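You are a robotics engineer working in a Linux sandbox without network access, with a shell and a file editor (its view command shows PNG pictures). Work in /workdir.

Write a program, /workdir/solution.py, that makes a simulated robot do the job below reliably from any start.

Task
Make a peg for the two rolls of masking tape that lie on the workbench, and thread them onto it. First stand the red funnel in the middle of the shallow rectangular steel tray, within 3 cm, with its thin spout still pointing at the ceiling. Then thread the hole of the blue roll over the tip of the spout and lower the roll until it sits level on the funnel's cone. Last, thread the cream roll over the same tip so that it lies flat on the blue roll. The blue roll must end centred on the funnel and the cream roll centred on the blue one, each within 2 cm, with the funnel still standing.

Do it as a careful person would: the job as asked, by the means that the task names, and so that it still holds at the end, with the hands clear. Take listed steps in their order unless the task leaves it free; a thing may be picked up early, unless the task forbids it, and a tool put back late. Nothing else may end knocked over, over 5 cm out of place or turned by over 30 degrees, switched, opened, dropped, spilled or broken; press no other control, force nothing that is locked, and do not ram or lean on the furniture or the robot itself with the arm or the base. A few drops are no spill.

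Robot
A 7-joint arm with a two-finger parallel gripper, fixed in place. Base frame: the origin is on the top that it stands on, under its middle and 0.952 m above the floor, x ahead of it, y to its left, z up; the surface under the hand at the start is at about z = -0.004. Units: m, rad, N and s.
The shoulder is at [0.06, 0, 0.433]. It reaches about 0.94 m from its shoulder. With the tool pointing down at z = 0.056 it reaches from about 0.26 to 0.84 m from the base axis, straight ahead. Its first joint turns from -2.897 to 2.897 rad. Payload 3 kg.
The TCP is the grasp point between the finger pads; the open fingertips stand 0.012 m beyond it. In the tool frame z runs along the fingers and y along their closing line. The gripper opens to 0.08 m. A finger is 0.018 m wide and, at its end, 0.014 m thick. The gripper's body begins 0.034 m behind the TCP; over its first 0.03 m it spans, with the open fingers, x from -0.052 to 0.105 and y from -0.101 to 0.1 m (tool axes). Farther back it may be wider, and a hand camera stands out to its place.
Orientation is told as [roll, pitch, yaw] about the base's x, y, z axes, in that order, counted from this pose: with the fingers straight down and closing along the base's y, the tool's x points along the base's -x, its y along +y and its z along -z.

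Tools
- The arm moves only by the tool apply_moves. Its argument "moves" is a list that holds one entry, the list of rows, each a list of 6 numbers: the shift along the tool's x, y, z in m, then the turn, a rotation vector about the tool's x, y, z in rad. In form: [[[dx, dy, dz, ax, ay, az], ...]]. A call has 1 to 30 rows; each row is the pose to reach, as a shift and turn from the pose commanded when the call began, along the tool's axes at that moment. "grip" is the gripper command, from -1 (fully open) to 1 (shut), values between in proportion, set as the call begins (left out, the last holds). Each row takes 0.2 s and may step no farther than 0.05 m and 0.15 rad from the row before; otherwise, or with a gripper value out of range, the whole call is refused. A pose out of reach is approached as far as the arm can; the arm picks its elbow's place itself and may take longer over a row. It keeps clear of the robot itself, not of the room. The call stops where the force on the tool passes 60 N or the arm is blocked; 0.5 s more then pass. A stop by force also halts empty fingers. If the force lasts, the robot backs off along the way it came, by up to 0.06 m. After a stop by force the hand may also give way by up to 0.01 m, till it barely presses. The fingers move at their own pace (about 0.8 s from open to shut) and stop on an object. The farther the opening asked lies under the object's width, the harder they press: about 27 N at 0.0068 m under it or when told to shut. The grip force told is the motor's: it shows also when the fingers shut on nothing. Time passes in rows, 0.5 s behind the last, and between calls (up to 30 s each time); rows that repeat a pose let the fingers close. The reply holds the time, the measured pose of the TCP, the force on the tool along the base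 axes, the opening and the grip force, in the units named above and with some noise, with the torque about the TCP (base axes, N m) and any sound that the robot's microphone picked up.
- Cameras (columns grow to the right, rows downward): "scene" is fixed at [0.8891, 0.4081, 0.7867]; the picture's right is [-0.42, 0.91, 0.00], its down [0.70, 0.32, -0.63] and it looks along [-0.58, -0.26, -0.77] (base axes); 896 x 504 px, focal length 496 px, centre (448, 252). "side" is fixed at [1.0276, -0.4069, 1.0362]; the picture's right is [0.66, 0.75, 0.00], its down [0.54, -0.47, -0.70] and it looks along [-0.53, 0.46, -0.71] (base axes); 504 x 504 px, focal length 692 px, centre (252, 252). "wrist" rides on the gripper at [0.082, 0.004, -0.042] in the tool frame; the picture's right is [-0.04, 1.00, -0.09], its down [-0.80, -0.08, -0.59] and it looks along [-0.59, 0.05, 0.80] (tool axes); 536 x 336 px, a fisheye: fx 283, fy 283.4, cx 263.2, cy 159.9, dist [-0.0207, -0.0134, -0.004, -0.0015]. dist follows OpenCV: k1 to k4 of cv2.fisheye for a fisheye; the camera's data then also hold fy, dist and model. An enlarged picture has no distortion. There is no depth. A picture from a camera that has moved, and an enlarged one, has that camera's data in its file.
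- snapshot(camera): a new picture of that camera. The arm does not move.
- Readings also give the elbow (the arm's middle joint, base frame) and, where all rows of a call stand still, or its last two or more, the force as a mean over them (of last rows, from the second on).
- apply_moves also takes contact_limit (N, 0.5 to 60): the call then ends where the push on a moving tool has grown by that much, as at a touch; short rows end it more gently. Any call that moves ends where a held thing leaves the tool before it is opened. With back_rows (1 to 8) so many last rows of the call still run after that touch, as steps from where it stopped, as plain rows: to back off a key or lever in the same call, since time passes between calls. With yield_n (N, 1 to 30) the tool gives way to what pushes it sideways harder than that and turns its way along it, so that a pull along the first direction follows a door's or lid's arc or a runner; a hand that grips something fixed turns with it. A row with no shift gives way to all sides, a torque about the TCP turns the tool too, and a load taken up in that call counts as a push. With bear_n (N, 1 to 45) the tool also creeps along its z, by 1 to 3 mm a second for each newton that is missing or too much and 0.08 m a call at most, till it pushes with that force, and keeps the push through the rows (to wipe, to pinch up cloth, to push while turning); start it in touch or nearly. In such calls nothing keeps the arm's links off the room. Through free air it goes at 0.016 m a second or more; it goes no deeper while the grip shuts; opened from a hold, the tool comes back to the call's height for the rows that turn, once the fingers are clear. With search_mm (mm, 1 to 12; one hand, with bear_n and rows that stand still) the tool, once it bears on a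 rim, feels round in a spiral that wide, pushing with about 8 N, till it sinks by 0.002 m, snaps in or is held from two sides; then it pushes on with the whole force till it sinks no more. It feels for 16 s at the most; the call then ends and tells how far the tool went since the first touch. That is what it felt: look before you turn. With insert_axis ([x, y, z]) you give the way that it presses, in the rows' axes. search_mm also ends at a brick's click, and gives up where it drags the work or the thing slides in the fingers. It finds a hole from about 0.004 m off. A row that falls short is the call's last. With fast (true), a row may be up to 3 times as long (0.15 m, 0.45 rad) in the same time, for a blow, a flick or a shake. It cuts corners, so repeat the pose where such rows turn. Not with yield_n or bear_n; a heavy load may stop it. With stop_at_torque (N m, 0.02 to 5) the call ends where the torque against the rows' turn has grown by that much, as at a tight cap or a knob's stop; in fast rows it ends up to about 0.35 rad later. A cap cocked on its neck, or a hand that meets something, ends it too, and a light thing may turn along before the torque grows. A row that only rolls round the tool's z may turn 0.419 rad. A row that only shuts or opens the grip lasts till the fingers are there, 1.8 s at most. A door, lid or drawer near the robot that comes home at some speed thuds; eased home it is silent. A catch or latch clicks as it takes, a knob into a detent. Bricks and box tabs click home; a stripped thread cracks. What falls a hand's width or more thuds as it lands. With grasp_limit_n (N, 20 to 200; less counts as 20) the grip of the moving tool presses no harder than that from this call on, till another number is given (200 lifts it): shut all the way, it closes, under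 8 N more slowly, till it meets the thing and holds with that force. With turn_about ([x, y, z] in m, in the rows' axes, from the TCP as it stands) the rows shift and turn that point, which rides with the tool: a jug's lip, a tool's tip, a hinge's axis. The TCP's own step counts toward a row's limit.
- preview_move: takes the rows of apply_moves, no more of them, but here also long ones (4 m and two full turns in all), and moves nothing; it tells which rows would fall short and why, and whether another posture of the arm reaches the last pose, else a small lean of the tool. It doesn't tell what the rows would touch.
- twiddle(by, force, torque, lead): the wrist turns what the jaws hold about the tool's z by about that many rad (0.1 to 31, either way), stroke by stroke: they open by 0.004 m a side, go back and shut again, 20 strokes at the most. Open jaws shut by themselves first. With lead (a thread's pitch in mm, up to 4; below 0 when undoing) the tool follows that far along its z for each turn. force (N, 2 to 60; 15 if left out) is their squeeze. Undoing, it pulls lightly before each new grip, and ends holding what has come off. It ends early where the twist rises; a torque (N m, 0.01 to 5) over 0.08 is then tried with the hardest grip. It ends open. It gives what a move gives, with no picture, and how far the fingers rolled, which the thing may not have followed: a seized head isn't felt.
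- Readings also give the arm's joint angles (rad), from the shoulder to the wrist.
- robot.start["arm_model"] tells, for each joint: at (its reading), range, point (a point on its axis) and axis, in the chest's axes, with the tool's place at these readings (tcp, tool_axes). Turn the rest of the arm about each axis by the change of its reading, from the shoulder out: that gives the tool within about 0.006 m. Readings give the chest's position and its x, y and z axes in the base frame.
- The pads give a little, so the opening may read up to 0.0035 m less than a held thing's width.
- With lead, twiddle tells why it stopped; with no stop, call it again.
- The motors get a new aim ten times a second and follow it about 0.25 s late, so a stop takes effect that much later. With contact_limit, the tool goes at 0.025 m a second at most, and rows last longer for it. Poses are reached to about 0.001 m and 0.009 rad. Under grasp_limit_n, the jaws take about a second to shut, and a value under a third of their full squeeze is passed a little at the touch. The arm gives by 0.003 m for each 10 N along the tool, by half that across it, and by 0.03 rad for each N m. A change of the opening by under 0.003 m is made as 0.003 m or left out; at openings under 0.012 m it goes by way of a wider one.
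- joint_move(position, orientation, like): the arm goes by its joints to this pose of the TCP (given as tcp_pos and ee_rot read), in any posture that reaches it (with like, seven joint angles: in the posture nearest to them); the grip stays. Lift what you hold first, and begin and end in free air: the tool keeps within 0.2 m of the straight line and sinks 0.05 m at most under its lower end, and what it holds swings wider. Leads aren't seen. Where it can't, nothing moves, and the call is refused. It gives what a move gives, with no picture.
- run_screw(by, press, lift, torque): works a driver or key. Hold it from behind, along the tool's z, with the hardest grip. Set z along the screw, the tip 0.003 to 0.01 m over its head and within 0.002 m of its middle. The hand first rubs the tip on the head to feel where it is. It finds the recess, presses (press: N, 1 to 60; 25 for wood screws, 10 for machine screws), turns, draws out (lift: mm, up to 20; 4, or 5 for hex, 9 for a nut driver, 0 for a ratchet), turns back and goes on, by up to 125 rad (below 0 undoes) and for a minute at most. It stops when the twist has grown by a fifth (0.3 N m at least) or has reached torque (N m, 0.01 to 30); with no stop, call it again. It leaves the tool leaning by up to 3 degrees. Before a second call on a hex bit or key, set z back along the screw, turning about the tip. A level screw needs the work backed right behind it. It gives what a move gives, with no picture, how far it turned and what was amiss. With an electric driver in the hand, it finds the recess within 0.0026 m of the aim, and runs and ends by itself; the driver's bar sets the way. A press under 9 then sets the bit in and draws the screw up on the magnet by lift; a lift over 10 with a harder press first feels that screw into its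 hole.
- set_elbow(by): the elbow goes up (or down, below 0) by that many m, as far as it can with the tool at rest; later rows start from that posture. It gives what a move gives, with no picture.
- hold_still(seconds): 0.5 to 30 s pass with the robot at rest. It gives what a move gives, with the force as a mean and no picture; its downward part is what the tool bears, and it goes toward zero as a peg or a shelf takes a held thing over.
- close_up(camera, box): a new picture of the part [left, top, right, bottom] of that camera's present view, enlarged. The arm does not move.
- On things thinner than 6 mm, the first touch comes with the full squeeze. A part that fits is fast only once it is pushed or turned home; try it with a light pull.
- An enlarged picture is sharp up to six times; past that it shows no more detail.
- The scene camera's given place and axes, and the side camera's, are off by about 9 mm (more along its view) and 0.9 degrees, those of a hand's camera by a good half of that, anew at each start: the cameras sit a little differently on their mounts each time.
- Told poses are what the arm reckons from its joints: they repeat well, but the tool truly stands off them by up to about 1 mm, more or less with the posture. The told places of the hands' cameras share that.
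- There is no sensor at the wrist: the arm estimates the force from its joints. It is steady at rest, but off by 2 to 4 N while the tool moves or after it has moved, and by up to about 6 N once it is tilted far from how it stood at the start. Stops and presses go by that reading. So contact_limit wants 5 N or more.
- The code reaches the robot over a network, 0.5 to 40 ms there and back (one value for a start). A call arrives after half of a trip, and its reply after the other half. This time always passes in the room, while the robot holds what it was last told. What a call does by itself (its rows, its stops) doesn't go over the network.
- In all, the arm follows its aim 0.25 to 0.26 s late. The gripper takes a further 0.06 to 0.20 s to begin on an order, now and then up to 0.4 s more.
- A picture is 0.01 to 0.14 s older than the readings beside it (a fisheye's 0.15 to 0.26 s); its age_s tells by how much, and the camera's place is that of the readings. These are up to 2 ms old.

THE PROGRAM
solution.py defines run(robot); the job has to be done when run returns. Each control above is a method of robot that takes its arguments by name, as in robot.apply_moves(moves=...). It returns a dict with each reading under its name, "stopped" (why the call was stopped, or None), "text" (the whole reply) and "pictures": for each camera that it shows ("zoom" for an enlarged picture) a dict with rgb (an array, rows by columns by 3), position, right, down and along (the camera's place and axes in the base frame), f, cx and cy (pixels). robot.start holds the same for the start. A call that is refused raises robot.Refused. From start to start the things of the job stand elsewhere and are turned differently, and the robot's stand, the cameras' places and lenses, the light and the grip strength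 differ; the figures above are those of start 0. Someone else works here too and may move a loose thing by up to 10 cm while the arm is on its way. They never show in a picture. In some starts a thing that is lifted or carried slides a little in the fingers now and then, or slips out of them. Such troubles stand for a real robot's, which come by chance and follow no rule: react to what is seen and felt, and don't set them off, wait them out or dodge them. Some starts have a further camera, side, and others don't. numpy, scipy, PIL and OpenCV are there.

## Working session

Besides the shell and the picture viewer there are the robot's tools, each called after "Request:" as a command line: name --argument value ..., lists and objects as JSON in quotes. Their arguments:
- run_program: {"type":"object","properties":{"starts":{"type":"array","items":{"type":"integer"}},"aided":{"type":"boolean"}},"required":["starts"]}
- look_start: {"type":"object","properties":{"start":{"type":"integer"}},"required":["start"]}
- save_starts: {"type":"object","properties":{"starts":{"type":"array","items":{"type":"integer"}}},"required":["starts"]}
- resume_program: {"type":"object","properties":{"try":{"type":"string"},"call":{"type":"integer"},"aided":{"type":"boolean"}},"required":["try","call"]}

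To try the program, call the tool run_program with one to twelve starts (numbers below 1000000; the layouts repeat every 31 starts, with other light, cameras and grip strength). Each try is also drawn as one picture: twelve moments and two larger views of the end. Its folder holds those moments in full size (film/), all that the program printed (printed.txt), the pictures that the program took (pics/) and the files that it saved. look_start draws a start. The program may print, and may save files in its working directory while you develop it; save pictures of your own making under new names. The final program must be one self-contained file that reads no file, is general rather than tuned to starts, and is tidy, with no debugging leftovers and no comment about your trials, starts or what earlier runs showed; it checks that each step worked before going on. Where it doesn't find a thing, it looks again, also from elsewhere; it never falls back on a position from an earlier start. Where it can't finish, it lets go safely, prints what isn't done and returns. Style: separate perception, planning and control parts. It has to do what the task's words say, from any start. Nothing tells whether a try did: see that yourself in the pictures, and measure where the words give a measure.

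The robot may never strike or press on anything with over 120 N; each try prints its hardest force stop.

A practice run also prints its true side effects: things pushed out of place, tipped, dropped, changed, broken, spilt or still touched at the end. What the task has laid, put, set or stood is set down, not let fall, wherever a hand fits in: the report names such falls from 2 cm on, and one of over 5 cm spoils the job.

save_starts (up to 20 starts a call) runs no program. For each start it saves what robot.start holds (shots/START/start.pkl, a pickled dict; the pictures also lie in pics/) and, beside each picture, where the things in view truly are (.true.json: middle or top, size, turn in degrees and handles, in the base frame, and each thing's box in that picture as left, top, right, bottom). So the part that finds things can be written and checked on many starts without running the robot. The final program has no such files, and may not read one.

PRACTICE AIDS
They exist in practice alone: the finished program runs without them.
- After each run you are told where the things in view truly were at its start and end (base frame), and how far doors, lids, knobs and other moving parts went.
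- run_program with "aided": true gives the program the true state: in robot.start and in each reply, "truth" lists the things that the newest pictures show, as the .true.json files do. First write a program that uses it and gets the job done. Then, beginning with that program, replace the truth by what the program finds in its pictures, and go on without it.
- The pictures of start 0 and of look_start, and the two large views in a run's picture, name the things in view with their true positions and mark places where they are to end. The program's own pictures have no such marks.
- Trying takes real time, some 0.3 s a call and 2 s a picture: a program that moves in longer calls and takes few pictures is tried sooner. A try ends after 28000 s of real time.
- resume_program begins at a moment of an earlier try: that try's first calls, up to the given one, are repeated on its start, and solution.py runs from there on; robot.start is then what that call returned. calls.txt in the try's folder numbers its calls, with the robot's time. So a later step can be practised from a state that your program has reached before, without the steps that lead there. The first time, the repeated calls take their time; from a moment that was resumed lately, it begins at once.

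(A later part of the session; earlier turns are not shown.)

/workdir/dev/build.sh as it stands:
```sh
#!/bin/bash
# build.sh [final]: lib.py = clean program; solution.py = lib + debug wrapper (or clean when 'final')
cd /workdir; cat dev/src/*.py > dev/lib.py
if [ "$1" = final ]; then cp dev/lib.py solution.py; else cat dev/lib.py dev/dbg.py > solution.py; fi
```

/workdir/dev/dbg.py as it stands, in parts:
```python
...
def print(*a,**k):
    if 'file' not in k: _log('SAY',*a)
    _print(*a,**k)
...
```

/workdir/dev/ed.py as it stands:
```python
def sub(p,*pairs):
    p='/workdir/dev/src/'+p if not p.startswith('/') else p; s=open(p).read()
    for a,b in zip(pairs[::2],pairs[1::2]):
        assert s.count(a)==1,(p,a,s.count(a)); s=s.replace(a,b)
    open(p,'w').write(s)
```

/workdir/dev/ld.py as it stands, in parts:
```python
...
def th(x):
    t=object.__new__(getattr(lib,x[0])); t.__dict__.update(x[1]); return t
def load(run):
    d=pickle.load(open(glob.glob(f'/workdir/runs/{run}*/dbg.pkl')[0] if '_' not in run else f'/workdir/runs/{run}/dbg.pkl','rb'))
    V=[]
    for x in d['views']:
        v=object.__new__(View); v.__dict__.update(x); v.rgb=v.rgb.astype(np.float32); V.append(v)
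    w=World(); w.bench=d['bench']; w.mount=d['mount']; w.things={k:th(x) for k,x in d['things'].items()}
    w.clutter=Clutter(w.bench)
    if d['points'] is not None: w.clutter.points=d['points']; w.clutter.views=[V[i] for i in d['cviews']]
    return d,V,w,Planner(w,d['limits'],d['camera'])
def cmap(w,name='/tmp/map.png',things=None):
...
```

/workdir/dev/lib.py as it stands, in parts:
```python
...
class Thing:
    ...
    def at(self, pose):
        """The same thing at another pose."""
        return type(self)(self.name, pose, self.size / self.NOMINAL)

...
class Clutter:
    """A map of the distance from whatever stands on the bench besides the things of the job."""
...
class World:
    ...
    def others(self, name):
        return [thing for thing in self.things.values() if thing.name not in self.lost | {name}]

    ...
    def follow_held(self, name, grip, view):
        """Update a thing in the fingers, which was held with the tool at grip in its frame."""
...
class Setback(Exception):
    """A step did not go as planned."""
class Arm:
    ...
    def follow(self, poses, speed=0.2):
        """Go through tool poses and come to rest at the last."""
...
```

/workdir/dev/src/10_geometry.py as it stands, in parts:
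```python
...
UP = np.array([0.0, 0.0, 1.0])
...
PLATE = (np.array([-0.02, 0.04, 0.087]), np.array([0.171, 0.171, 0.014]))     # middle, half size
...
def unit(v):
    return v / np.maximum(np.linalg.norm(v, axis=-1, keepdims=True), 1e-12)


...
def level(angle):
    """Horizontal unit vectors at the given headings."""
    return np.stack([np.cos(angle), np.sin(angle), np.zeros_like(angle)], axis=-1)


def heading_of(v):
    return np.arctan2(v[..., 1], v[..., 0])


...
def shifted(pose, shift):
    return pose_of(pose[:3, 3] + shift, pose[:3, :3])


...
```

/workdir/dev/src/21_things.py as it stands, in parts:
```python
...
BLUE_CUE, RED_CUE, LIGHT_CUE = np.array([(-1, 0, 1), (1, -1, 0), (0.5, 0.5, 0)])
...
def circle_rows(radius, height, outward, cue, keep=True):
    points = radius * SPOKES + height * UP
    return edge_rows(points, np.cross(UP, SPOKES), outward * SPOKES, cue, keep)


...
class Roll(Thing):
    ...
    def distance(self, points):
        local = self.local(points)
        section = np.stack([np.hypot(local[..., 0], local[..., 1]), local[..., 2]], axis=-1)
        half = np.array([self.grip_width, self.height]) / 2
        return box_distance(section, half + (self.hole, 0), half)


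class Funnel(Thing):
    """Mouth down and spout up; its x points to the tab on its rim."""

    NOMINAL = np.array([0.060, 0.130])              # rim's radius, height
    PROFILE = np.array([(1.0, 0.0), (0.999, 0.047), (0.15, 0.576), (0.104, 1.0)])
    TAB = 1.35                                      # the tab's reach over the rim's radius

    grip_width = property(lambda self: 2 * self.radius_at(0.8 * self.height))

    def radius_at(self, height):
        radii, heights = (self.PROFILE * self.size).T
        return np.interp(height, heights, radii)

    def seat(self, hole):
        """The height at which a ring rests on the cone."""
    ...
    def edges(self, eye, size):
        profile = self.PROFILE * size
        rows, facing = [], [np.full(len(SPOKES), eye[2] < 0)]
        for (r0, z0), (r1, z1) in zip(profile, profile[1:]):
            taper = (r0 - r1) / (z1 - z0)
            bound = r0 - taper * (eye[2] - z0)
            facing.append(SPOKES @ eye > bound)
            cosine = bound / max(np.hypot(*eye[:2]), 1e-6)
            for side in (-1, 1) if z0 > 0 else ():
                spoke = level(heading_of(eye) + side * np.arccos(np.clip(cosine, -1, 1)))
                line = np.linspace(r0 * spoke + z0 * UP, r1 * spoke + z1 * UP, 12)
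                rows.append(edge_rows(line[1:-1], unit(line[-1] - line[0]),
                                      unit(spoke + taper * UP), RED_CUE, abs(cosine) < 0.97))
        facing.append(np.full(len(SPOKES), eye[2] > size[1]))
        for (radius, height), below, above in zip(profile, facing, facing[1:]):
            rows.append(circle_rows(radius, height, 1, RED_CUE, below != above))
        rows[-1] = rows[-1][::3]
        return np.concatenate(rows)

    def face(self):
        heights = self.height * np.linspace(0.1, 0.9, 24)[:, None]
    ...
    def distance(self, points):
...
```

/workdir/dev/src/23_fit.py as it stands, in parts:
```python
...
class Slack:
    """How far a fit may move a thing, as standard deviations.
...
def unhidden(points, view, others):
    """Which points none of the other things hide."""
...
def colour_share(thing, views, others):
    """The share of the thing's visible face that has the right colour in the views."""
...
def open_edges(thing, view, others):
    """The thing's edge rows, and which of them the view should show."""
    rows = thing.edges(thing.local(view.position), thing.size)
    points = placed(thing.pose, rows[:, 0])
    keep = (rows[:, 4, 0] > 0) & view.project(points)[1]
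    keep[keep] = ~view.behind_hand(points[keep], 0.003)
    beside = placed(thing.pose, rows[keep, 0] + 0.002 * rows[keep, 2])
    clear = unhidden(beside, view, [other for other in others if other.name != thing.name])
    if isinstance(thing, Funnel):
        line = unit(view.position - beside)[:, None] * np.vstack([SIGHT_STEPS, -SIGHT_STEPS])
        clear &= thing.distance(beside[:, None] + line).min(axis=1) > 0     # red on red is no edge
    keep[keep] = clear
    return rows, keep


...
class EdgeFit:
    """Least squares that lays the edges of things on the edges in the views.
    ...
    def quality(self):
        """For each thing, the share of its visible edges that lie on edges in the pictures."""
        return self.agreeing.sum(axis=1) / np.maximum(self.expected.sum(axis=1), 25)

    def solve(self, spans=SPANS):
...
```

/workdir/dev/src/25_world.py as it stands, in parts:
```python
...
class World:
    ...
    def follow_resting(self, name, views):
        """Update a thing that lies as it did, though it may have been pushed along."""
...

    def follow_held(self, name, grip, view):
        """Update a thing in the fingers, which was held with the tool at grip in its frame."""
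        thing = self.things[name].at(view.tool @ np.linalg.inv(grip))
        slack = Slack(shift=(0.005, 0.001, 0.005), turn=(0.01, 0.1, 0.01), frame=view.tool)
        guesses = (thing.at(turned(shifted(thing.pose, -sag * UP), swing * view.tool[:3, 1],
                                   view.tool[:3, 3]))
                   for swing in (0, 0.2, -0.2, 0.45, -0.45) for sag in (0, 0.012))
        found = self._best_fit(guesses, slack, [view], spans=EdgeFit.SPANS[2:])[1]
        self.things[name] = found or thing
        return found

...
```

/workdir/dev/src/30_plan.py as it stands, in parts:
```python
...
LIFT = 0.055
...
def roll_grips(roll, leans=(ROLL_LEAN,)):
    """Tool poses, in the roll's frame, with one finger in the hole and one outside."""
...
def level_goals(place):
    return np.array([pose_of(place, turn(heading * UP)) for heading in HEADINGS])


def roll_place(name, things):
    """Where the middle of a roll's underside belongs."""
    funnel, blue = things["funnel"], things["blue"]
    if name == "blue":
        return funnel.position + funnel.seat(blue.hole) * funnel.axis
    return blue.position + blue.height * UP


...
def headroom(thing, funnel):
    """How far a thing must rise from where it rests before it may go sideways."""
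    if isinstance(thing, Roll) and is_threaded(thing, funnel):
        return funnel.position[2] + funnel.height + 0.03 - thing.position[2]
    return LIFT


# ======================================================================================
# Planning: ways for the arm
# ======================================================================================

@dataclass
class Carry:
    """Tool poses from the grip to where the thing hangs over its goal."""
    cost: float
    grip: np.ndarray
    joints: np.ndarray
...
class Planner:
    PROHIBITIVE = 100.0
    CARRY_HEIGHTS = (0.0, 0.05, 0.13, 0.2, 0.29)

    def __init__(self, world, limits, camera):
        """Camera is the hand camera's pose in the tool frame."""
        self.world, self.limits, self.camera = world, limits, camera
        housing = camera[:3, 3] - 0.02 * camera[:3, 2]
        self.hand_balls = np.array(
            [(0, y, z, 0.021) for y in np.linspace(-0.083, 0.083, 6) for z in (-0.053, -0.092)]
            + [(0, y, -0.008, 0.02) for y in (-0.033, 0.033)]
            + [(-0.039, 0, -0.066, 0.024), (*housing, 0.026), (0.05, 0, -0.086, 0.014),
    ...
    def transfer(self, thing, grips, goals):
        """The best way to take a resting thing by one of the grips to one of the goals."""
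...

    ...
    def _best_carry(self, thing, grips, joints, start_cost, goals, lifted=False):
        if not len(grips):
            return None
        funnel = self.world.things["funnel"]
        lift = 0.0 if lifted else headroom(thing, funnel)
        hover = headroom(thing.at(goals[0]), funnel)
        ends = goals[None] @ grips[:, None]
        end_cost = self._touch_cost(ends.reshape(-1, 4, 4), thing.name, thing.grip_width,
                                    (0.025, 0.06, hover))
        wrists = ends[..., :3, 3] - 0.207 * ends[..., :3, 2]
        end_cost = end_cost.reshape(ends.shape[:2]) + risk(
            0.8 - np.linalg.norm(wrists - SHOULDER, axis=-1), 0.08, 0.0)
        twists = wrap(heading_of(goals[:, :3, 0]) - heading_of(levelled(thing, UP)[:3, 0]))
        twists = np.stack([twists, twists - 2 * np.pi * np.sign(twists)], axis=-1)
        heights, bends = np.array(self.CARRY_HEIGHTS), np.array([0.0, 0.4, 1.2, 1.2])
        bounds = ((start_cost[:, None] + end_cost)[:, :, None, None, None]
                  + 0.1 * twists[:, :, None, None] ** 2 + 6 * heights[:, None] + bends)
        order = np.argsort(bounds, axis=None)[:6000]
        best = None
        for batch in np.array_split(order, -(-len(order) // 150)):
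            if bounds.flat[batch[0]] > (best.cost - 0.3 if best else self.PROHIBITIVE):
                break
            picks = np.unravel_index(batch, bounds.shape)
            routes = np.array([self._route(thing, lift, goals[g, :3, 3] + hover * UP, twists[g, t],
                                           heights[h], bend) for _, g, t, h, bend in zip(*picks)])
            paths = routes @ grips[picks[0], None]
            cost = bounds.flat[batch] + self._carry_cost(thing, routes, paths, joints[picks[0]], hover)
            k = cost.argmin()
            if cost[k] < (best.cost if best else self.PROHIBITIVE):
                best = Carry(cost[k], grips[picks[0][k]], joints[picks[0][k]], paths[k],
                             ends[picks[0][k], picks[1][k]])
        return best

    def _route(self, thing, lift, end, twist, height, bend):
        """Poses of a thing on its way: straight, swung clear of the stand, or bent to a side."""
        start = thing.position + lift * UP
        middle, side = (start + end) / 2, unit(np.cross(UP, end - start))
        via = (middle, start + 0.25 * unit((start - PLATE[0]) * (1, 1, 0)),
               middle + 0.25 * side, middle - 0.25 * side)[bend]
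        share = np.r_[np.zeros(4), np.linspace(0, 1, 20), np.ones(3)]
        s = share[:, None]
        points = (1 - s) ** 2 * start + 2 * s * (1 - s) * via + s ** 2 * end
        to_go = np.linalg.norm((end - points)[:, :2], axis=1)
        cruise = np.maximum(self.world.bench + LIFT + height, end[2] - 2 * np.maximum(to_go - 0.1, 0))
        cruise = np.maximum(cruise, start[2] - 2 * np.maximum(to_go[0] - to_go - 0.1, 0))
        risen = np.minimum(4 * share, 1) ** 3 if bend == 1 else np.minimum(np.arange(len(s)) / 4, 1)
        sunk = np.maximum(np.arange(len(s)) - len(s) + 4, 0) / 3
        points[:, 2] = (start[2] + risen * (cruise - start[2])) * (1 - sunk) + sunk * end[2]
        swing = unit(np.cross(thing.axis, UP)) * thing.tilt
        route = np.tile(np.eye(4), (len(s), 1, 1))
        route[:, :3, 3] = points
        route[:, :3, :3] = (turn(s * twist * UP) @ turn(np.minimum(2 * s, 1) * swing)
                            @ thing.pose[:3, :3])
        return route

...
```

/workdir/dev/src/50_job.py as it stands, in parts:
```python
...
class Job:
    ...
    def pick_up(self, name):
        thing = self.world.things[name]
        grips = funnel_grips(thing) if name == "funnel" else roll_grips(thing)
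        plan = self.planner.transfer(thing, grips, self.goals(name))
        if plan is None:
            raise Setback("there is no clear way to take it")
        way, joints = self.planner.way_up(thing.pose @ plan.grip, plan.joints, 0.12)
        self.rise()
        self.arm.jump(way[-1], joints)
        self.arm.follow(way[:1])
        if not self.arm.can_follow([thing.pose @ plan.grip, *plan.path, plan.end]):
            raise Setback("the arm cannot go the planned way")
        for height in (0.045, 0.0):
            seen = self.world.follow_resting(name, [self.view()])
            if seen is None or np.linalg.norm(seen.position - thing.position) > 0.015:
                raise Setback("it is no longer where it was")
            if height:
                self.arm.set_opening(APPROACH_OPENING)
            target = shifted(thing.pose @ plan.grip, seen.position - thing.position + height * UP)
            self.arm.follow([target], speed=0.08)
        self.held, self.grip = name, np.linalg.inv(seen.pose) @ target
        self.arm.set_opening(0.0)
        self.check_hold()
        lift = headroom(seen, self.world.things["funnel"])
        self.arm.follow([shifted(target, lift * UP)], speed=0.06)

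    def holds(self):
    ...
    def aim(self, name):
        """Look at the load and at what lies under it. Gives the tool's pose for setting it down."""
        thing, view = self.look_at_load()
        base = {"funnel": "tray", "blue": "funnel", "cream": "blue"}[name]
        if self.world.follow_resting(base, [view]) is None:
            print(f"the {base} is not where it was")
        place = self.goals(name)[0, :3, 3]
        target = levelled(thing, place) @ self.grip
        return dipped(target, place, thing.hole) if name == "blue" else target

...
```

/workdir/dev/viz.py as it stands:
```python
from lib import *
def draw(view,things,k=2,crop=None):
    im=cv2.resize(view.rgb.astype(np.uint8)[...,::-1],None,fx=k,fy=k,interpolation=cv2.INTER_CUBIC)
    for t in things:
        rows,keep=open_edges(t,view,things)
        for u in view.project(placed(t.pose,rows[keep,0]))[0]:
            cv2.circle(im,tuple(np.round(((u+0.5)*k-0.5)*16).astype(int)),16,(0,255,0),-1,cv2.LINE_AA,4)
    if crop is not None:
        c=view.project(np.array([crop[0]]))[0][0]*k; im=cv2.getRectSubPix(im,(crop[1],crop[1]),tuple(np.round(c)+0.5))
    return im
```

```bash
cd /workdir; sed -n '5,$p' runs/011_start1/log.txt | grep -v "'grip': -" | cut -c1-150; for s in 0 2 3; do echo == $s; grep -E 'calib|plan|find_any|contact|None' runs/011_start$s/log.txt | head -19 | cut -c1-130; done
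```

```text
[52] calibrate True 8 [-0.4 -2.1 -1.2  0.5 -5.8  8. ] bench -4.0 6.0s
[52] plan funnel 0.6s cost 0.02 head 90->112 lean 45 zmax 0.15 zmid 0.14 q [0.7 1.2 0.  1.2 1.3 0.6 1.2]
[66] follow_resting v24 q0.97 0.0s funnel [649.4 520.8  -3.4] tilt 0.0 ERR [ 1.7 -0.8 -0.2] tilt 0 dyaw 3 
[69] follow_resting v25 q1.00 0.0s funnel [649.9 520.5  -2.9] tilt 0.0 ERR [ 2.2 -1.1  0.4] tilt 0 dyaw 3 
[72]   #69 apply_moves {'grip': 1.0} [0.6496, 0.5208, 0.0896] F [0.6, -1.0, 0.0] w 0.0172 21.7  [] 
[74] follow_held v26 q1.00 0.0s funnel [651.6 520.   51.2] tilt 0.4 ERR [ 1.5 -1.5  0.4] tilt 0 dyaw 3 
[74] plan funnel 0.1s cost 0.01 head 90->111 lean 45 zmax 0.15 zmid 0.14 q [0.6 1.  0.  1.3 1.2 0.6 1.2]
[77] follow_held v27 q1.00 0.0s funnel [557.5 205.7  55.1] tilt 0.8 ERR [ 1.4 -0.5  0.4] tilt 1 dyaw 3 
[77] follow_resting v27 q1.00 0.0s tray [557.9 206.5  -3.8] tilt 0.0 ERR [ 0.9 -0.5 -0.1] tilt 0 
[79] follow_held v28 q1.00 0.0s funnel [558.1 206.5  35.2] tilt 0.5 ERR [0.6 0.5 0.4] tilt 1 dyaw 3 
[79] follow_resting v28 q1.00 0.0s tray [558.  207.   -3.5] tilt 0.0 ERR [ 1.  -0.   0.1] tilt 0 
[83]   #77 apply_moves {'contact_limit': 5} [0.559, 0.2059, 0.0935] F [1.3, -0.7, 0.9] w 0.0172 22.6 stopped in row 10: the force on the tool changed 
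[97] find_anyhow v30 q0.98 0.2s blue [465.9 336.3  -4. ] tilt 0.0 ERR [ 0.9 -0.7 -0.6] tilt 0 
[97] find_anyhow v30 q0.98 0.2s funnel [559.4 206.1  -0. ] tilt 0.0 ERR [ 1.4 -1.  -0.8] tilt 0 dyaw 3 
[97] follow_resting v30 q0.99 0.1s tray [557.3 206.3  -3.7] tilt 0.0 ERR [ 0.3 -0.7 -0.1] tilt 0 
[97] find_anyhow v30 q0.99 0.1s tray [557.3 206.3  -3.7] tilt 0.0 ERR [ 0.3 -0.7 -0.1] tilt 0 
[97] plan blue 0.3s cost 1.52 head -45->-60 lean 50 zmax 0.18 zmid 0.16 q [ 0.9  0.9 -0.   2.1 -1.3  0.9 -0.3]
[104] follow_resting v31 q1.00 0.0s blue [464.4 335.6  -3.8] tilt 0.0 ERR [-0.6 -1.4 -0.3] tilt 0 
[106] follow_resting v32 q1.00 0.0s blue [464.  335.8  -4.1] tilt 0.0 ERR [-1.  -1.2 -0.7] tilt 0 
[109]   #97 apply_moves {'grip': 1.0} [0.4288, 0.3044, 0.0204] F [-3.0, -1.7, 3.8] w 0.0172 22.0  [] 
[111] follow_held v33 q0.98 0.0s blue [461.5 335.1  50.4] tilt 0.6 ERR [-0.5 -1.1 -0.2] tilt 0 
[111] plan blue 0.2s cost 2.45 head -45->-60 lean 50 zmax 0.18 zmid 0.16 q [ 0.9  0.7  0.   2.2 -1.2  1.  -0.3]
[114] follow_held v34 q0.99 0.0s blue [559.8 206.1 154.6] tilt 0.5 ERR [-1.2 -1.  -0.9] tilt 0 
[114] follow_resting v34 q0.72 0.1s funnel [558.3 205.8   0. ] tilt 0.0 ERR [ 0.3 -1.3 -0.7] tilt 0 dyaw 3 
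[117] follow_held v35 q1.00 0.1s blue [558.6 206.   75.5] tilt 13.2 ERR [-0.9 -0.8 -0.4] tilt 14 
[117] follow_resting v35 q0.68 0.2s funnel [558.  205.9   0. ] tilt 0.0 ERR [-0.  -1.1 -0.7] tilt 0 dyaw 3 
[121]   #105 apply_moves {'contact_limit': 5} [0.5254, 0.189, 0.0781] F [-2.3, -1.5, 2.7] w 0.0172 22.1 stopped in row 9: the force on the tool change
[122]   #106 apply_moves {'grip': 0.34} [0.5254, 0.189, 0.078] F [-2.6, -1.1, 3.2] w 0.0261 0.1  [] 
[135] find_anyhow v37 q0.96 0.1s blue [567.6 211.   31.7] tilt 0.1 ERR [ 0.6 -1.  -0.9] tilt 0 
[135] follow_resting v37 q0.90 0.2s funnel [567.6 211.1   0.3] tilt 0.0 ERR [ 0.5 -0.9 -0.5] tilt 0 dyaw 1 
[135] find_anyhow v37 q0.90 0.2s funnel [567.6 211.1   0.3] tilt 0.0 ERR [ 0.5 -0.9 -0.5] tilt 0 dyaw 1 
[135] follow_resting v37 q0.99 0.1s tray [557.4 206.3  -3.7] tilt 0.0 ERR [ 0.4 -0.7 -0.1] tilt 0 
[135] find_anyhow v37 q0.99 0.1s tray [557.4 206.3  -3.7] tilt 0.0 ERR [ 0.4 -0.7 -0.1] tilt 0 
[135] plan cream 0.4s cost 0.96 head 150->150 lean 50 zmax 0.18 zmid 0.07 q [-0.3  0.8 -0.   2.4  0.2  0.9 -0. ]
[142] follow_resting v38 q0.99 0.0s cream [315.  -46.1  -4.2] tilt 0.0 ERR [ 1.  -0.1 -0.7] tilt 0 
[145] follow_resting v39 q0.98 0.0s cream [315.3 -45.9  -4.3] tilt 0.0 ERR [ 1.3  0.1 -0.8] tilt 0 
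[147]   #125 apply_moves {'grip': 1.0} [0.2946, -0.0879, 0.0196] F [-0.6, 1.0, -1.4] w 0.0168 21.8  [] 
[149] follow_held v40 q1.00 0.0s cream [316.  -46.8  51. ] tilt 0.2 ERR [ 1.   0.2 -0.5] tilt 0 
[149] plan cream 0.2s cost 0.91 head 150->151 lean 50 zmax 0.18 zmid 0.07 q [-0.3  0.6 -0.1  2.5  0.2  1.  -0. ]
[154] follow_held v41 q0.99 0.0s cream [567.1 212.4 153.1] tilt 0.5 ERR [ 1.2  0.5 -0.4] tilt 0 
[154] follow_resting v41 q1.00 0.1s blue [568.  211.8  31.7] tilt 0.1 ERR [ 1.1 -0.2 -0.8] tilt 0 
[156] follow_held v42 q1.00 0.0s cream [568.1 211.8  91.5] tilt 0.2 ERR [ 1.1  0.8 -1. ] tilt 0 
[156] follow_resting v42 q0.98 0.0s blue [568.3 212.4  31.8] tilt 0.1 ERR [ 1.3  0.4 -0.8] tilt 0 
[160]   #133 apply_moves {'contact_limit': 5} [0.547, 0.1701, 0.0807] F [0.4, 0.7, -0.1] w 0.0168 22.0 stopped in row 9: the force on the tool changed
[161]   #134 apply_moves {'grip': 0.36} [0.5469, 0.1702, 0.0807] F [0.2, 0.4, -0.3] w 0.0257 0.1  [] 
[174] find_anyhow v44 q0.96 0.1s cream [567.6 211.8  57.2] tilt 0.1 ERR [ 0.6 -0.2 -0.3] tilt 0 
[174] follow_resting v44 q0.57 0.2s blue [567.  210.8  31.8] tilt 0.1 ERR [ 0.  -0.2 -0.8] tilt 0 
[174] find_anyhow v44 q0.57 0.2s blue [567.  210.8  31.8] tilt 0.1 ERR [ 0.  -0.2 -0.8] tilt 0 
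[174] follow_resting v44 q0.90 0.1s funnel [567.4 211.    0.7] tilt 0.0 ERR [ 0.4 -1.1 -0. ] tilt 0 dyaw 1 
[174] find_anyhow v44 q0.90 0.1s funnel [567.4 211.    0.7] tilt 0.0 ERR [ 0.4 -1.1 -0. ] tilt 0 dyaw 1 
[174] follow_resting v44 q0.95 0.0s tray [557.4 206.5  -3.6] tilt 0.0 ERR [ 0.4 -0.5  0. ] tilt 0 
[174] find_anyhow v44 q0.95 0.1s tray [557.4 206.5  -3.6] tilt 0.0 ERR [ 0.4 -0.5  0. ] tilt 0 
[174] SAY undone [] set()
[174] END funnel [567.4 211.    0.7] tilt 0.0 ERR [ 0.4 -1.1 -0. ] tilt 0 dyaw 1
[174] END tray [557.4 206.5  -3.6] tilt 0.0 ERR [ 0.4 -0.5  0. ] tilt 0
[174] END blue [567.  210.8  31.8] tilt 0.1 ERR [ 0.  -0.2 -0.8] tilt 0
[174] END cream [567.6 211.8  57.2] tilt 0.1 ERR [ 0.6 -0.2 -0.3] tilt 0
[174] real 177s
== 0
[53] calibrate True 8 [ 6.7  1.9  3.9 10.3  6.4  0.8] bench -3.6 6.0s
[53] plan funnel 0.6s cost 0.00 head -63->-64 lean 45 zmax 0.15 zmid 0.15 q [ 0.4  0.9  0.   1.7 -1.1  0.9 -0.8]
[74] plan funnel 0.1s cost 0.00 head -62->-64 lean 44 zmax 0.15 zmid 0.15 q [ 0.4  0.8  0.   1.7 -1.1  1.  -0.8]
[83]   #77 apply_moves {'contact_limit': 5} [0.4989, 0.0713, 0.0982] F [3.2, -0.2, 3.2] w 0.0186 27.1 stopped in row 11: the force
[97] find_anyhow v30 q0.84 0.2s funnel [499.3  70.6   0.4] tilt 0.0 ERR [ 1.5 -0.1  0.6] tilt 0 dyaw 3 
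[97] find_anyhow v30 q0.99 0.1s tray [498.1  72.7  -3.3] tilt 0.0 ERR [0.1 0.7 1. ] tilt 0 
[97] plan blue 7.4s cost 2.19 head 180->150 lean 50 zmax 0.19 zmid 0.08 q [ 0.3  0.7  0.   2.6  0.3  0.7 -0.1]
[118] plan blue 0.2s cost 2.07 head 180->150 lean 50 zmax 0.19 zmid 0.08 q [ 0.3  0.5 -0.   2.7  0.3  0.8 -0. ]
[130]   #105 apply_moves {'contact_limit': 5} [0.4798, 0.0347, 0.0822] F [0.9, -0.3, 1.4] w 0.0186 27.0 stopped in row 11: the for
[144] find_anyhow v37 q0.98 0.1s blue [504.7  79.2  35.2] tilt 3.3 ERR [ 0.1  0.5 -0.5] tilt 3 
[144] find_anyhow v37 q0.89 0.1s funnel [503.8  80.4   0.6] tilt 0.0 ERR [ 0.9 -0.2  0.8] tilt 0 dyaw -0 
[144] find_anyhow v37 q1.00 0.1s tray [498.   72.5  -3.2] tilt 0.0 ERR [0.  0.5 1.1] tilt 0 
[144] plan cream 7.9s None
[160] find_anyhow v39 q0.98 0.1s cream [197.9 -59.6  -3.6] tilt 0.0 ERR [ 0.9 -0.6  0.8] tilt 0 
[160] plan cream 7.5s None
[175] find_anyhow v41 q0.97 0.1s cream [197.9 -59.4  -3.6] tilt 0.0 ERR [ 0.9 -0.4  0.8] tilt 0 
[175] plan cream 8.0s None
[190] find_anyhow v43 q0.97 0.1s cream [197.8 -59.6  -3.6] tilt 0.0 ERR [ 0.8 -0.6  0.8] tilt 0 
[190] plan cream 7.4s None
== 2
[50] calibrate True 8 [ 0.2  0.1  1.4  8.5 -3.9  3.7] bench -6.1 5.7s
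[50] plan funnel 0.6s cost 0.31 head 17->82 lean 20 zmax 0.15 zmid 0.14 q [-0.7  1.1  0.   1.3  0.5  0.6  1.8]
[71] plan funnel 0.1s cost 0.28 head 18->80 lean 19 zmax 0.15 zmid 0.14 q [-0.7  1.   0.   1.4  0.5  0.7  1.8]
[81]   #76 apply_moves {'contact_limit': 5} [0.4176, -0.3052, 0.0902] F [1.0, -1.6, 1.1] w 0.0159 55.0 stopped in row 11: the forc
[95] find_anyhow v30 q0.94 0.2s funnel [ 417.6 -303.8   -2.1] tilt 0.0 ERR [1.2 0.5 3. ] tilt 0 dyaw 3 
[95] find_anyhow v30 q0.76 0.3s tray [ 417.9 -305.1   -6.4] tilt 0.0 ERR [0.9 0.9 2.9] tilt 0 
[95] plan blue 0.3s cost 1.94 head 165->150 lean 50 zmax 0.17 zmid 0.07 q [-0.1  0.8 -0.   2.5  0.2  0.8 -0.1]
[110] plan blue 0.2s cost 2.91 head 165->150 lean 50 zmax 0.17 zmid 0.07 q [-0.1  0.6 -0.1  2.6  0.2  0.9 -0. ]
[117] follow_resting v35 q0.55 0.1s funnel None 
[121]   #104 apply_moves {'contact_limit': 5} [0.4369, -0.2741, 0.0707] F [0.2, -1.8, 3.0] w 0.0155 55.3 stopped in row 11: the fo
[136] find_anyhow v37 q0.99 0.1s blue [ 413.3 -309.7   28.6] tilt 5.2 ERR [0.6 0.5 0.6] tilt 5 
[136] find_anyhow v37 q0.86 0.1s funnel [ 414.4 -308.    -2.5] tilt 0.0 ERR [0.9 0.3 2.7] tilt 0 dyaw 2 
[136] find_anyhow v37 q0.84 0.1s tray [ 418.  -305.4   -6.4] tilt 0.0 ERR [1.  0.6 2.9] tilt 0 
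[136] plan cream 7.6s None
[152] find_anyhow v39 q0.97 0.1s cream [ 174.6 -162.8   -6.1] tilt 0.0 ERR [0.6 0.2 2.9] tilt 0 
[152] plan cream 7.5s None
[166] find_anyhow v41 q0.97 0.2s cream [ 174.6 -162.9   -6.1] tilt 0.0 ERR [0.6 0.1 2.9] tilt 0 
[166] plan cream 7.8s None
[181] find_anyhow v43 q0.97 0.1s cream [ 174.7 -163.    -6.1] tilt 0.0 ERR [0.7 0.  2.9] tilt 0 
== 3
[53] calibrate True 8 [ 1.1 -0.9  1.3  0.4 -5.7 -0.2] bench -7.3 6.2s
[53] plan funnel 0.6s cost 0.02 head 2->-14 lean 32 zmax 0.15 zmid 0.15 q [ 0.5  1.3 -0.   1.  -0.6  0.4 -2.2]
[74] plan funnel 0.1s cost 0.01 head 3->-17 lean 33 zmax 0.15 zmid 0.15 q [ 0.5  1.2  0.   1.1 -0.6  0.4 -2.2]
[83]   #77 apply_moves {'contact_limit': 5} [0.6949, 0.1569, 0.0996] F [0.6, 0.5, 1.5] w 0.0182 35.3 stopped in row 11: the force 
[98] find_anyhow v30 q0.96 0.2s funnel [694.2 156.3  -3.3] tilt 0.0 ERR [-0.2  0.1 -0.1] tilt 0 dyaw 2 
[98] find_anyhow v30 q0.92 0.1s tray [693.  157.4  -6.2] tilt 0.0 ERR [-1.   0.4  1. ] tilt 0 
[98] plan blue 7.1s cost 2.59 head 105->90 lean 50 zmax 0.27 zmid 0.27 q [-0.8  0.8  0.   2.4  0.5  0.8  0. ]
[119] plan blue 0.2s cost 2.84 head 106->90 lean 50 zmax 0.27 zmid 0.27 q [-0.8  0.6 -0.   2.5  0.5  0.9  0. ]
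[136]   #106 apply_moves {'contact_limit': 5} [0.7354, 0.1545, 0.0777] F [0.8, -0.9, 0.8] w 0.0176 34.4 stopped in row 9: the forc
[150] find_anyhow v37 q0.98 0.1s blue [685.7 155.7  31.4] tilt 2.9 ERR [-0.9  0.  -0.3] tilt 3 
[150] find_anyhow v37 q0.89 0.1s funnel [687.4 155.5  -3.1] tilt 0.0 ERR [-1.   0.3  0.1] tilt 0 dyaw 2 
[150] find_anyhow v37 q0.92 0.1s tray [692.9 157.4  -6.2] tilt 0.0 ERR [-1.1  0.4  1. ] tilt 0 
[150] plan cream 1.4s cost 1.27 head -105->-90 lean 50 zmax 0.20 zmid 0.20 q [ 0.7  0.8 -0.   2.5 -0.6  0.8  0. ]
[166] plan cream 0.2s cost 1.45 head -105->-90 lean 50 zmax 0.20 zmid 0.20 q [ 0.7  0.6  0.   2.5 -0.6  0.9 -0. ]
[178]   #134 apply_moves {'contact_limit': 5} [0.6379, 0.159, 0.0847] F [-0.4, -0.1, 0.2] w 0.0192 35.1 stopped in row 11: the for
[193] find_anyhow v44 q0.94 0.1s cream [686.3 155.   58.2] tilt 0.5 ERR [-0.7  0.1  0.7] tilt 0 
[193] find_anyhow v44 q0.65 0.2s blue [687.6 155.   31.3] tilt 2.9 ERR [-1.  -0.7  0.7] tilt 0 
[193] find_anyhow v44 q0.90 0.1s funnel [687.4 155.4  -3.2] tilt 0.0 ERR [-1.   0.2  0. ] tilt 0 dyaw 2 
[193] find_anyhow v44 q0.92 0.1s tray [692.6 157.7  -6.3] tilt 0.0 ERR [-1.4  0.7  1. ] tilt 0 
```

```bash
cd /workdir && python - <<'EOF'
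import sys; sys.path.insert(0,'/workdir/dev')
from ld import *
from viz import draw
rows=[]
for run in ('011_start1','011_start2'):
    d,V,w,P=load(run); ims=[]
    for i in (34,35):
        v=V[i]; T={k:th(x) for k,x in v.known.items()}; T['blue']=T['blue'].at(v.tool@np.linalg.inv(v.grip))
        ims.append(draw(v,[T['blue'],T['funnel']],1.4,(T['blue'].position+(0,0,0),380)))
    rows.append(ims)
d,V,w,P=load('011_start1')
for r,i in zip(rows,(43,44)): r.append(draw(V[i],list(w.things.values()),4,(w.things['blue'].position,380)))
cv2.imwrite('/tmp/a.png',np.vstack([np.hstack(r) for r in rows]))
EOF
```

```text
(no output)
```

View /tmp/a.png

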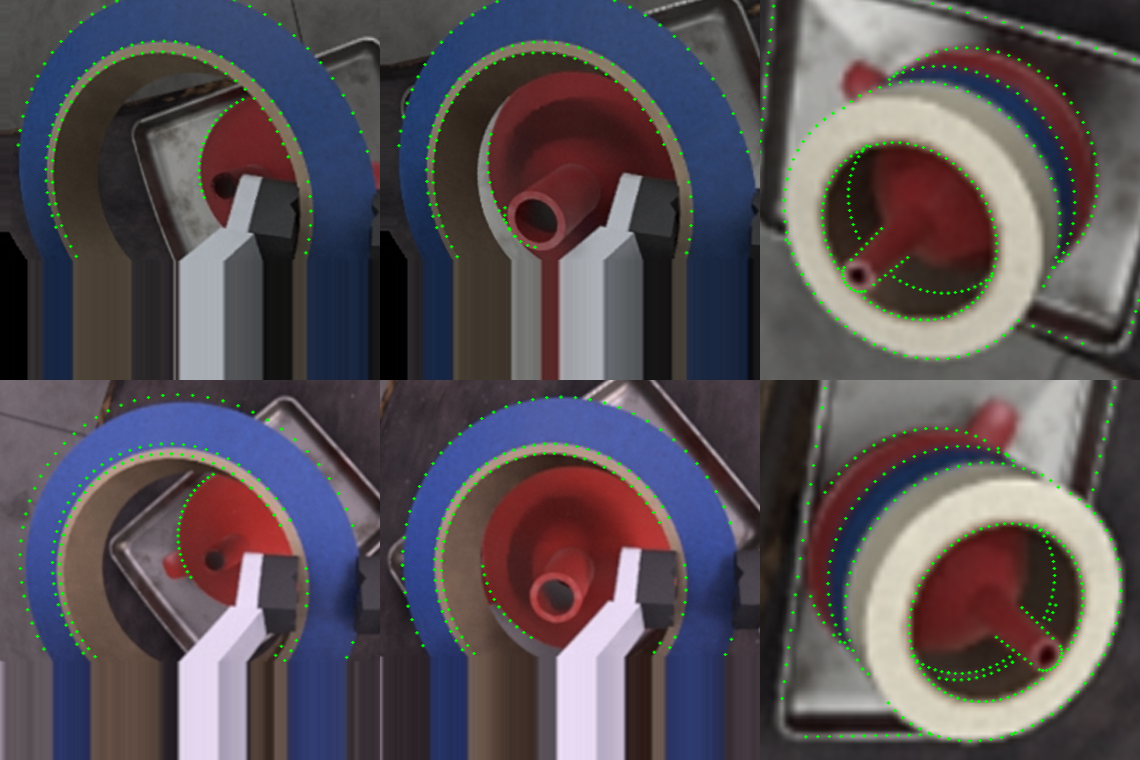

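```bash
cd /workdir && python - <<'EOF'
import sys; sys.path.insert(0,'dev')
from ed import sub
sub('21_things.py',
"""    TAB = 1.35                                      # the tab's reach over the rim's radius
""","""    TAB, BORE = 1.35, 0.076                         # the tab's reach and the tip's bore, in radii
""",
"""        rows[-1] = rows[-1][::3]
""","""        rows[-1] = rows[-1][::3]
        near = np.hypot(*eye[:2]) < eye[2] - size[1] < 0.11
        rows.append(circle_rows(self.BORE * size[0], size[1], -1, LIGHT_CUE, near)[::3])
""")
sub('23_fit.py',
"""    clear = unhidden(beside, view, [other for other in others if other.name != thing.name])
""","""    others = [other for other in others if other.name != thing.name]
    clear = unhidden(beside, view, others)
    for other in others:
        clear &= other.distance(points[keep] + 0.005 * UP) > 0.002
""")
EOF
dev/build.sh; python - <<'EOF'
import sys; sys.path.insert(0,'/workdir/dev')
from ld import *
for s in range(4):
    d,V,w,P=load(f'011_start{s}'); end=dict(w.things)
    for i in (34,35):
      v=V[i]; f=[t for t in v.truth if t['name']=='funnel'][0]; b=[t for t in v.truth if t['name']=='masking tape'][0]
      out=''
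      for B in (0,0.07,0.076,0.082):
        Funnel.BORE=B or 0.076
        w.things={k:th(x) for k,x in v.known.items()}; w.lost=set(); w.things['funnel']=th(V[33].known['funnel'])
        bl=w.follow_held('blue',v.grip,v); F=w.things['funnel']
        fit=EdgeFit([F],[Slack(shift=(0.03,0.03,0.0004))],[v],w.others('funnel')).solve(); t=fit.things[0] if B else F
        true=np.array(f['centre'])-0.0105*F.radius/0.06*level(np.radians(f['yaw']))-b['centre']
        out+=f" {((t.position-bl.position-bl.axis*bl.height/2-true)[:2]*1000).round(1)} q{fit.quality[0]:.2f}/{fit.expected.sum():.0f}"
      print(s,i,out,f"col {colour_share(F,[v],w.others('funnel')):.2f}",'slide',((np.linalg.inv(bl.pose)@v.tool-v.grip)[:3,3]*1000).round(1),b['tilt'])
    if s in(1,3):
        w.things=end; fit=EdgeFit([end['blue']],[Slack(shift=(0.03,0.03,0.0004))],V[-2:],w.others('blue')).solve(); print(fit.quality,fit.expected)
EOF
```

```text
0 34  [-0.7 -1.4] q0.80/20 [-0.4 -0.9] q0.80/20 [-0.4 -0.9] q0.80/20 [-0.4 -0.9] q0.80/20 col 0.80 slide [-1.2 -0.1  0.7] 0
0 35  [-0.6 -1.2] q0.85/26 [ 0.2 -0. ] q0.85/26 [ 0.2 -0. ] q0.85/26 [ 0.2 -0. ] q0.85/26 col 1.00 slide [-0.1 -0.2  0.2] 13
1 34  [2.3 0.4] q0.72/18 [1.3 0.1] q0.72/18 [1.3 0.1] q0.72/18 [1.3 0.1] q0.72/18 col 1.00 slide [0.3 0.1 0.3] 0
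1 35  [2.  0.2] q0.68/21 [0.6 0. ] q0.68/21 [0.6 0. ] q0.68/21 [0.6 0. ] q0.68/21 col 1.00 slide [-0.1  0.3 -0.1] 14
[0.983] [[30. 30.]]
2 34  [-1.4 -0.7] q0.60/19 [-0.6 -0.6] q0.60/19 [-0.6 -0.6] q0.60/19 [-0.6 -0.6] q0.60/19 col 1.00 slide [-0.6 -0.1  1.1] 4
2 35  [-1.2 -0.5] q0.24/9 [-1.5 -0.6] q0.24/9 [-1.5 -0.6] q0.24/9 [-1.5 -0.6] q0.24/9 col 1.00 slide [ 0.  -0.1  0.1] 13
3 34  [-0.4 -0.4] q0.76/23 [-0.5 -0.8] q0.76/23 [-0.5 -0.8] q0.76/23 [-0.5 -0.8] q0.76/23 col 1.00 slide [-0.3  0.1  0.1] 0
3 35  [-0.5 -0.2] q0.72/19 [-0.3 -0.1] q0.72/19 [-0.3 -0.1] q0.72/19 [-0.3 -0.1] q0.72/19 col 1.00 slide [-0.2  0.   0.1] 13
[0.95] [[30. 30.]]
```

```bash
cd /workdir && python - <<'EOF'
import sys; sys.path.insert(0,'dev')
from ed import sub
sub('21_things.py',
"""    TAB, BORE = 1.35, 0.076                         # the tab's reach and the tip's bore, in radii
""","""    TAB = 1.35                                      # the tab's reach over the rim's radius
""",
"""        near = np.hypot(*eye[:2]) < eye[2] - size[1] < 0.11
        rows.append(circle_rows(self.BORE * size[0], size[1], -1, LIGHT_CUE, near)[::3])
""","")
sub('25_world.py',
"""    def follow_held(""",'''    def confirm(self, name, views):
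        """Whether a thing of which little may show is still at hand."""
        return bool(self.follow_resting(name, views)
                    or colour_share(self.things[name], views, self.others(name)) > 0.75)

    def follow_held(''')
sub('30_plan.py',
"""    return LIFT

""",'''    return LIFT


def lift_shifts(thing, funnel):
    """The shifts by which a thing is taken up; from beside the robot's plate it comes out first."""
    rise = headroom(thing, funnel) * UP
    nearest = np.clip(thing.position, PLATE[0] - PLATE[1], PLATE[0] + PLATE[1])
    away = (thing.position - nearest) * (1, 1, 0)
    out = unit(away) * max(thing.radius + 0.025 - np.linalg.norm(away), 0)
    return [0.033 * UP, 0.033 * UP + out, rise + out]

''',
"""        lift = 0.0 if lifted else headroom(thing, funnel)
""","""        lift = np.zeros(3) if lifted else lift_shifts(thing, funnel)[-1]
""",
"np.array([0.0, 0.4, 1.2, 1.2])","np.array(self.CARRY_BENDS)",
"+ 6 * heights[:, None] + bends)","+ 6 * heights[:, None] + 4 * np.abs(bends))",
"heights[h], bend) for _, g, t, h, bend in","heights[h], bends[b]) for _, g, t, h, b in",
"""    CARRY_HEIGHTS = (0.0, 0.05, 0.13, 0.2, 0.29)
""","""    CARRY_HEIGHTS = (0.0, 0.03, 0.12, 0.2, 0.28)
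    CARRY_BENDS = (0.0, 0.12, -0.12, 0.3, -0.3)
""",
'''straight, swung clear of the stand, or bent to a side."""
        start = thing.position + lift * UP
        middle, side = (start + end) / 2, unit(np.cross(UP, end - start))
        via = (middle, start + 0.25 * unit((start - PLATE[0]) * (1, 1, 0)),
               middle + 0.25 * side, middle - 0.25 * side)[bend]
''','''up to a height, along a bent line, and down."""
        start = thing.position + lift
        via = (start + end) / 2 + bend * unit(np.cross(UP, end - start))
''',
"np.minimum(4 * share, 1) ** 3 if bend == 1 else np.minimum(np.arange(len(s)) / 4, 1)","np.minimum(np.arange(len(s)) / 4, 1)",
)
sub('50_job.py',
"""        lift = headroom(seen, self.world.things["funnel"])
        self.arm.follow([shifted(target, lift * UP)], speed=0.06)
""","""        shifts = lift_shifts(seen, self.world.things["funnel"])
        self.arm.follow([shifted(target, shift) for shift in shifts], speed=0.06)
""",
"""        if self.world.follow_resting(base, [view]) is None:
            print(f"the {base} is not where it was")
""","""        if not self.world.confirm(base, [view]):
            raise Setback(f"the {base} is not where it was")
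""")
sub('/workdir/dev/ld.py',"    w.clutter=Clutter(w.bench)\n","    w.clutter=Clutter(w.bench); w.lost=set()\n")
EOF
cat >> dev/ld.py <<'EOF'
def pdesc(r): return None if r is None else f"cost {r.cost:.2f} head {np.degrees(heading_of(r.path[0][:3,0])):.0f}->{np.degrees(heading_of(r.end[:3,0])):.0f} lean {np.degrees(np.arccos(-r.end[2,2])):.0f} zmid {r.path[10,2,3]:.2f} q {r.joints.round(1)}"
EOF
dev/build.sh; python - <<'EOF'
import sys; sys.path.insert(0,'/workdir/dev')
from ld import *
import cProfile,pstats
ims=[]
for s,n,i in((0,'blue',2),(0,'cream',4),(2,'cream',4),(3,'blue',2),(3,'cream',4)):
    d,V,w,P=load(f'011_start{s}'); w.things={k:th(x) for k,x in d['plans'][i].items()}; t=w.things[n]; t0=time.time()
    pr=cProfile.Profile(); pr.enable()
    r=P.transfer(t,roll_grips(t),level_goals(roll_place(n,w.things))); pr.disable(); print(s,n,f'{time.time()-t0:.1f}',pdesc(r))
    if (s,n)==(3,'blue'): st=pstats.Stats(pr)
    if n=='cream': ims.append(cmap(w,None)[150:750,200:800])
cv2.imwrite('/tmp/map.png',cv2.resize(np.hstack(ims),None,fx=0.8,fy=0.8))
st.sort_stats('cumtime').print_stats(12)
EOF
```

```text
0 blue 4.4 cost 1.49 head 180->150 lean 50 zmid 0.08 q [ 0.3  0.7  0.   2.6  0.3  0.7 -0.1]
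0 cream 1.3 cost 0.88 head -150->-150 lean 50 zmid 0.08 q [-0.3  0.7  0.1  2.6 -1.   0.8  0.2]
2 cream 1.3 cost 1.43 head 165->150 lean 50 zmid 0.07 q [-0.8  0.7 -0.   2.5 -0.6  0.8  0.1]
3 blue 9.6 cost 2.39 head 105->90 lean 50 zmid 0.27 q [-0.8  0.8  0.   2.4  0.5  0.8  0. ]
3 cream 1.3 cost 0.64 head -120->-90 lean 50 zmid 0.07 q [ 0.6  0.8  0.   2.4 -0.4  0.9  0. ]
         3324629 function calls in 9.556 seconds

   Ordered by: cumulative time
   List reduced from 291 to 12 due to restriction <12>

   ncalls  tottime  percall  cumtime  percall filename:lineno(function)
        1    0.000    0.000    9.551    9.551 /workdir/dev/lib.py:1221(transfer)
        1    0.031    0.031    9.030    9.030 /workdir/dev/lib.py:1233(_best_carry)
       36    0.054    0.001    7.711    0.214 /workdir/dev/lib.py:1286(_carry_cost)
       36    0.004    0.000    3.928    0.109 /workdir/dev/lib.py:1178(_trace)
     1081    0.375    0.000    2.791    0.003 /workdir/dev/lib.py:144(reach_for)
    39714    2.284    0.000    2.284    0.000 {method 'reduce' of 'numpy.ufunc' objects}
       75    0.012    0.000    1.998    0.027 /workdir/dev/lib.py:1159(_room_cost)
      189    0.387    0.002    1.993    0.011 /workdir/dev/lib.py:103(box_distance)
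       38    0.785    0.021    1.469    0.039 /workdir/dev/lib.py:382(distance)
     5400    0.329    0.000    1.235    0.000 /workdir/dev/lib.py:1266(_route)
       37    0.005    0.000    1.192    0.032 /workdir/dev/lib.py:1145(_posture_cost)
```

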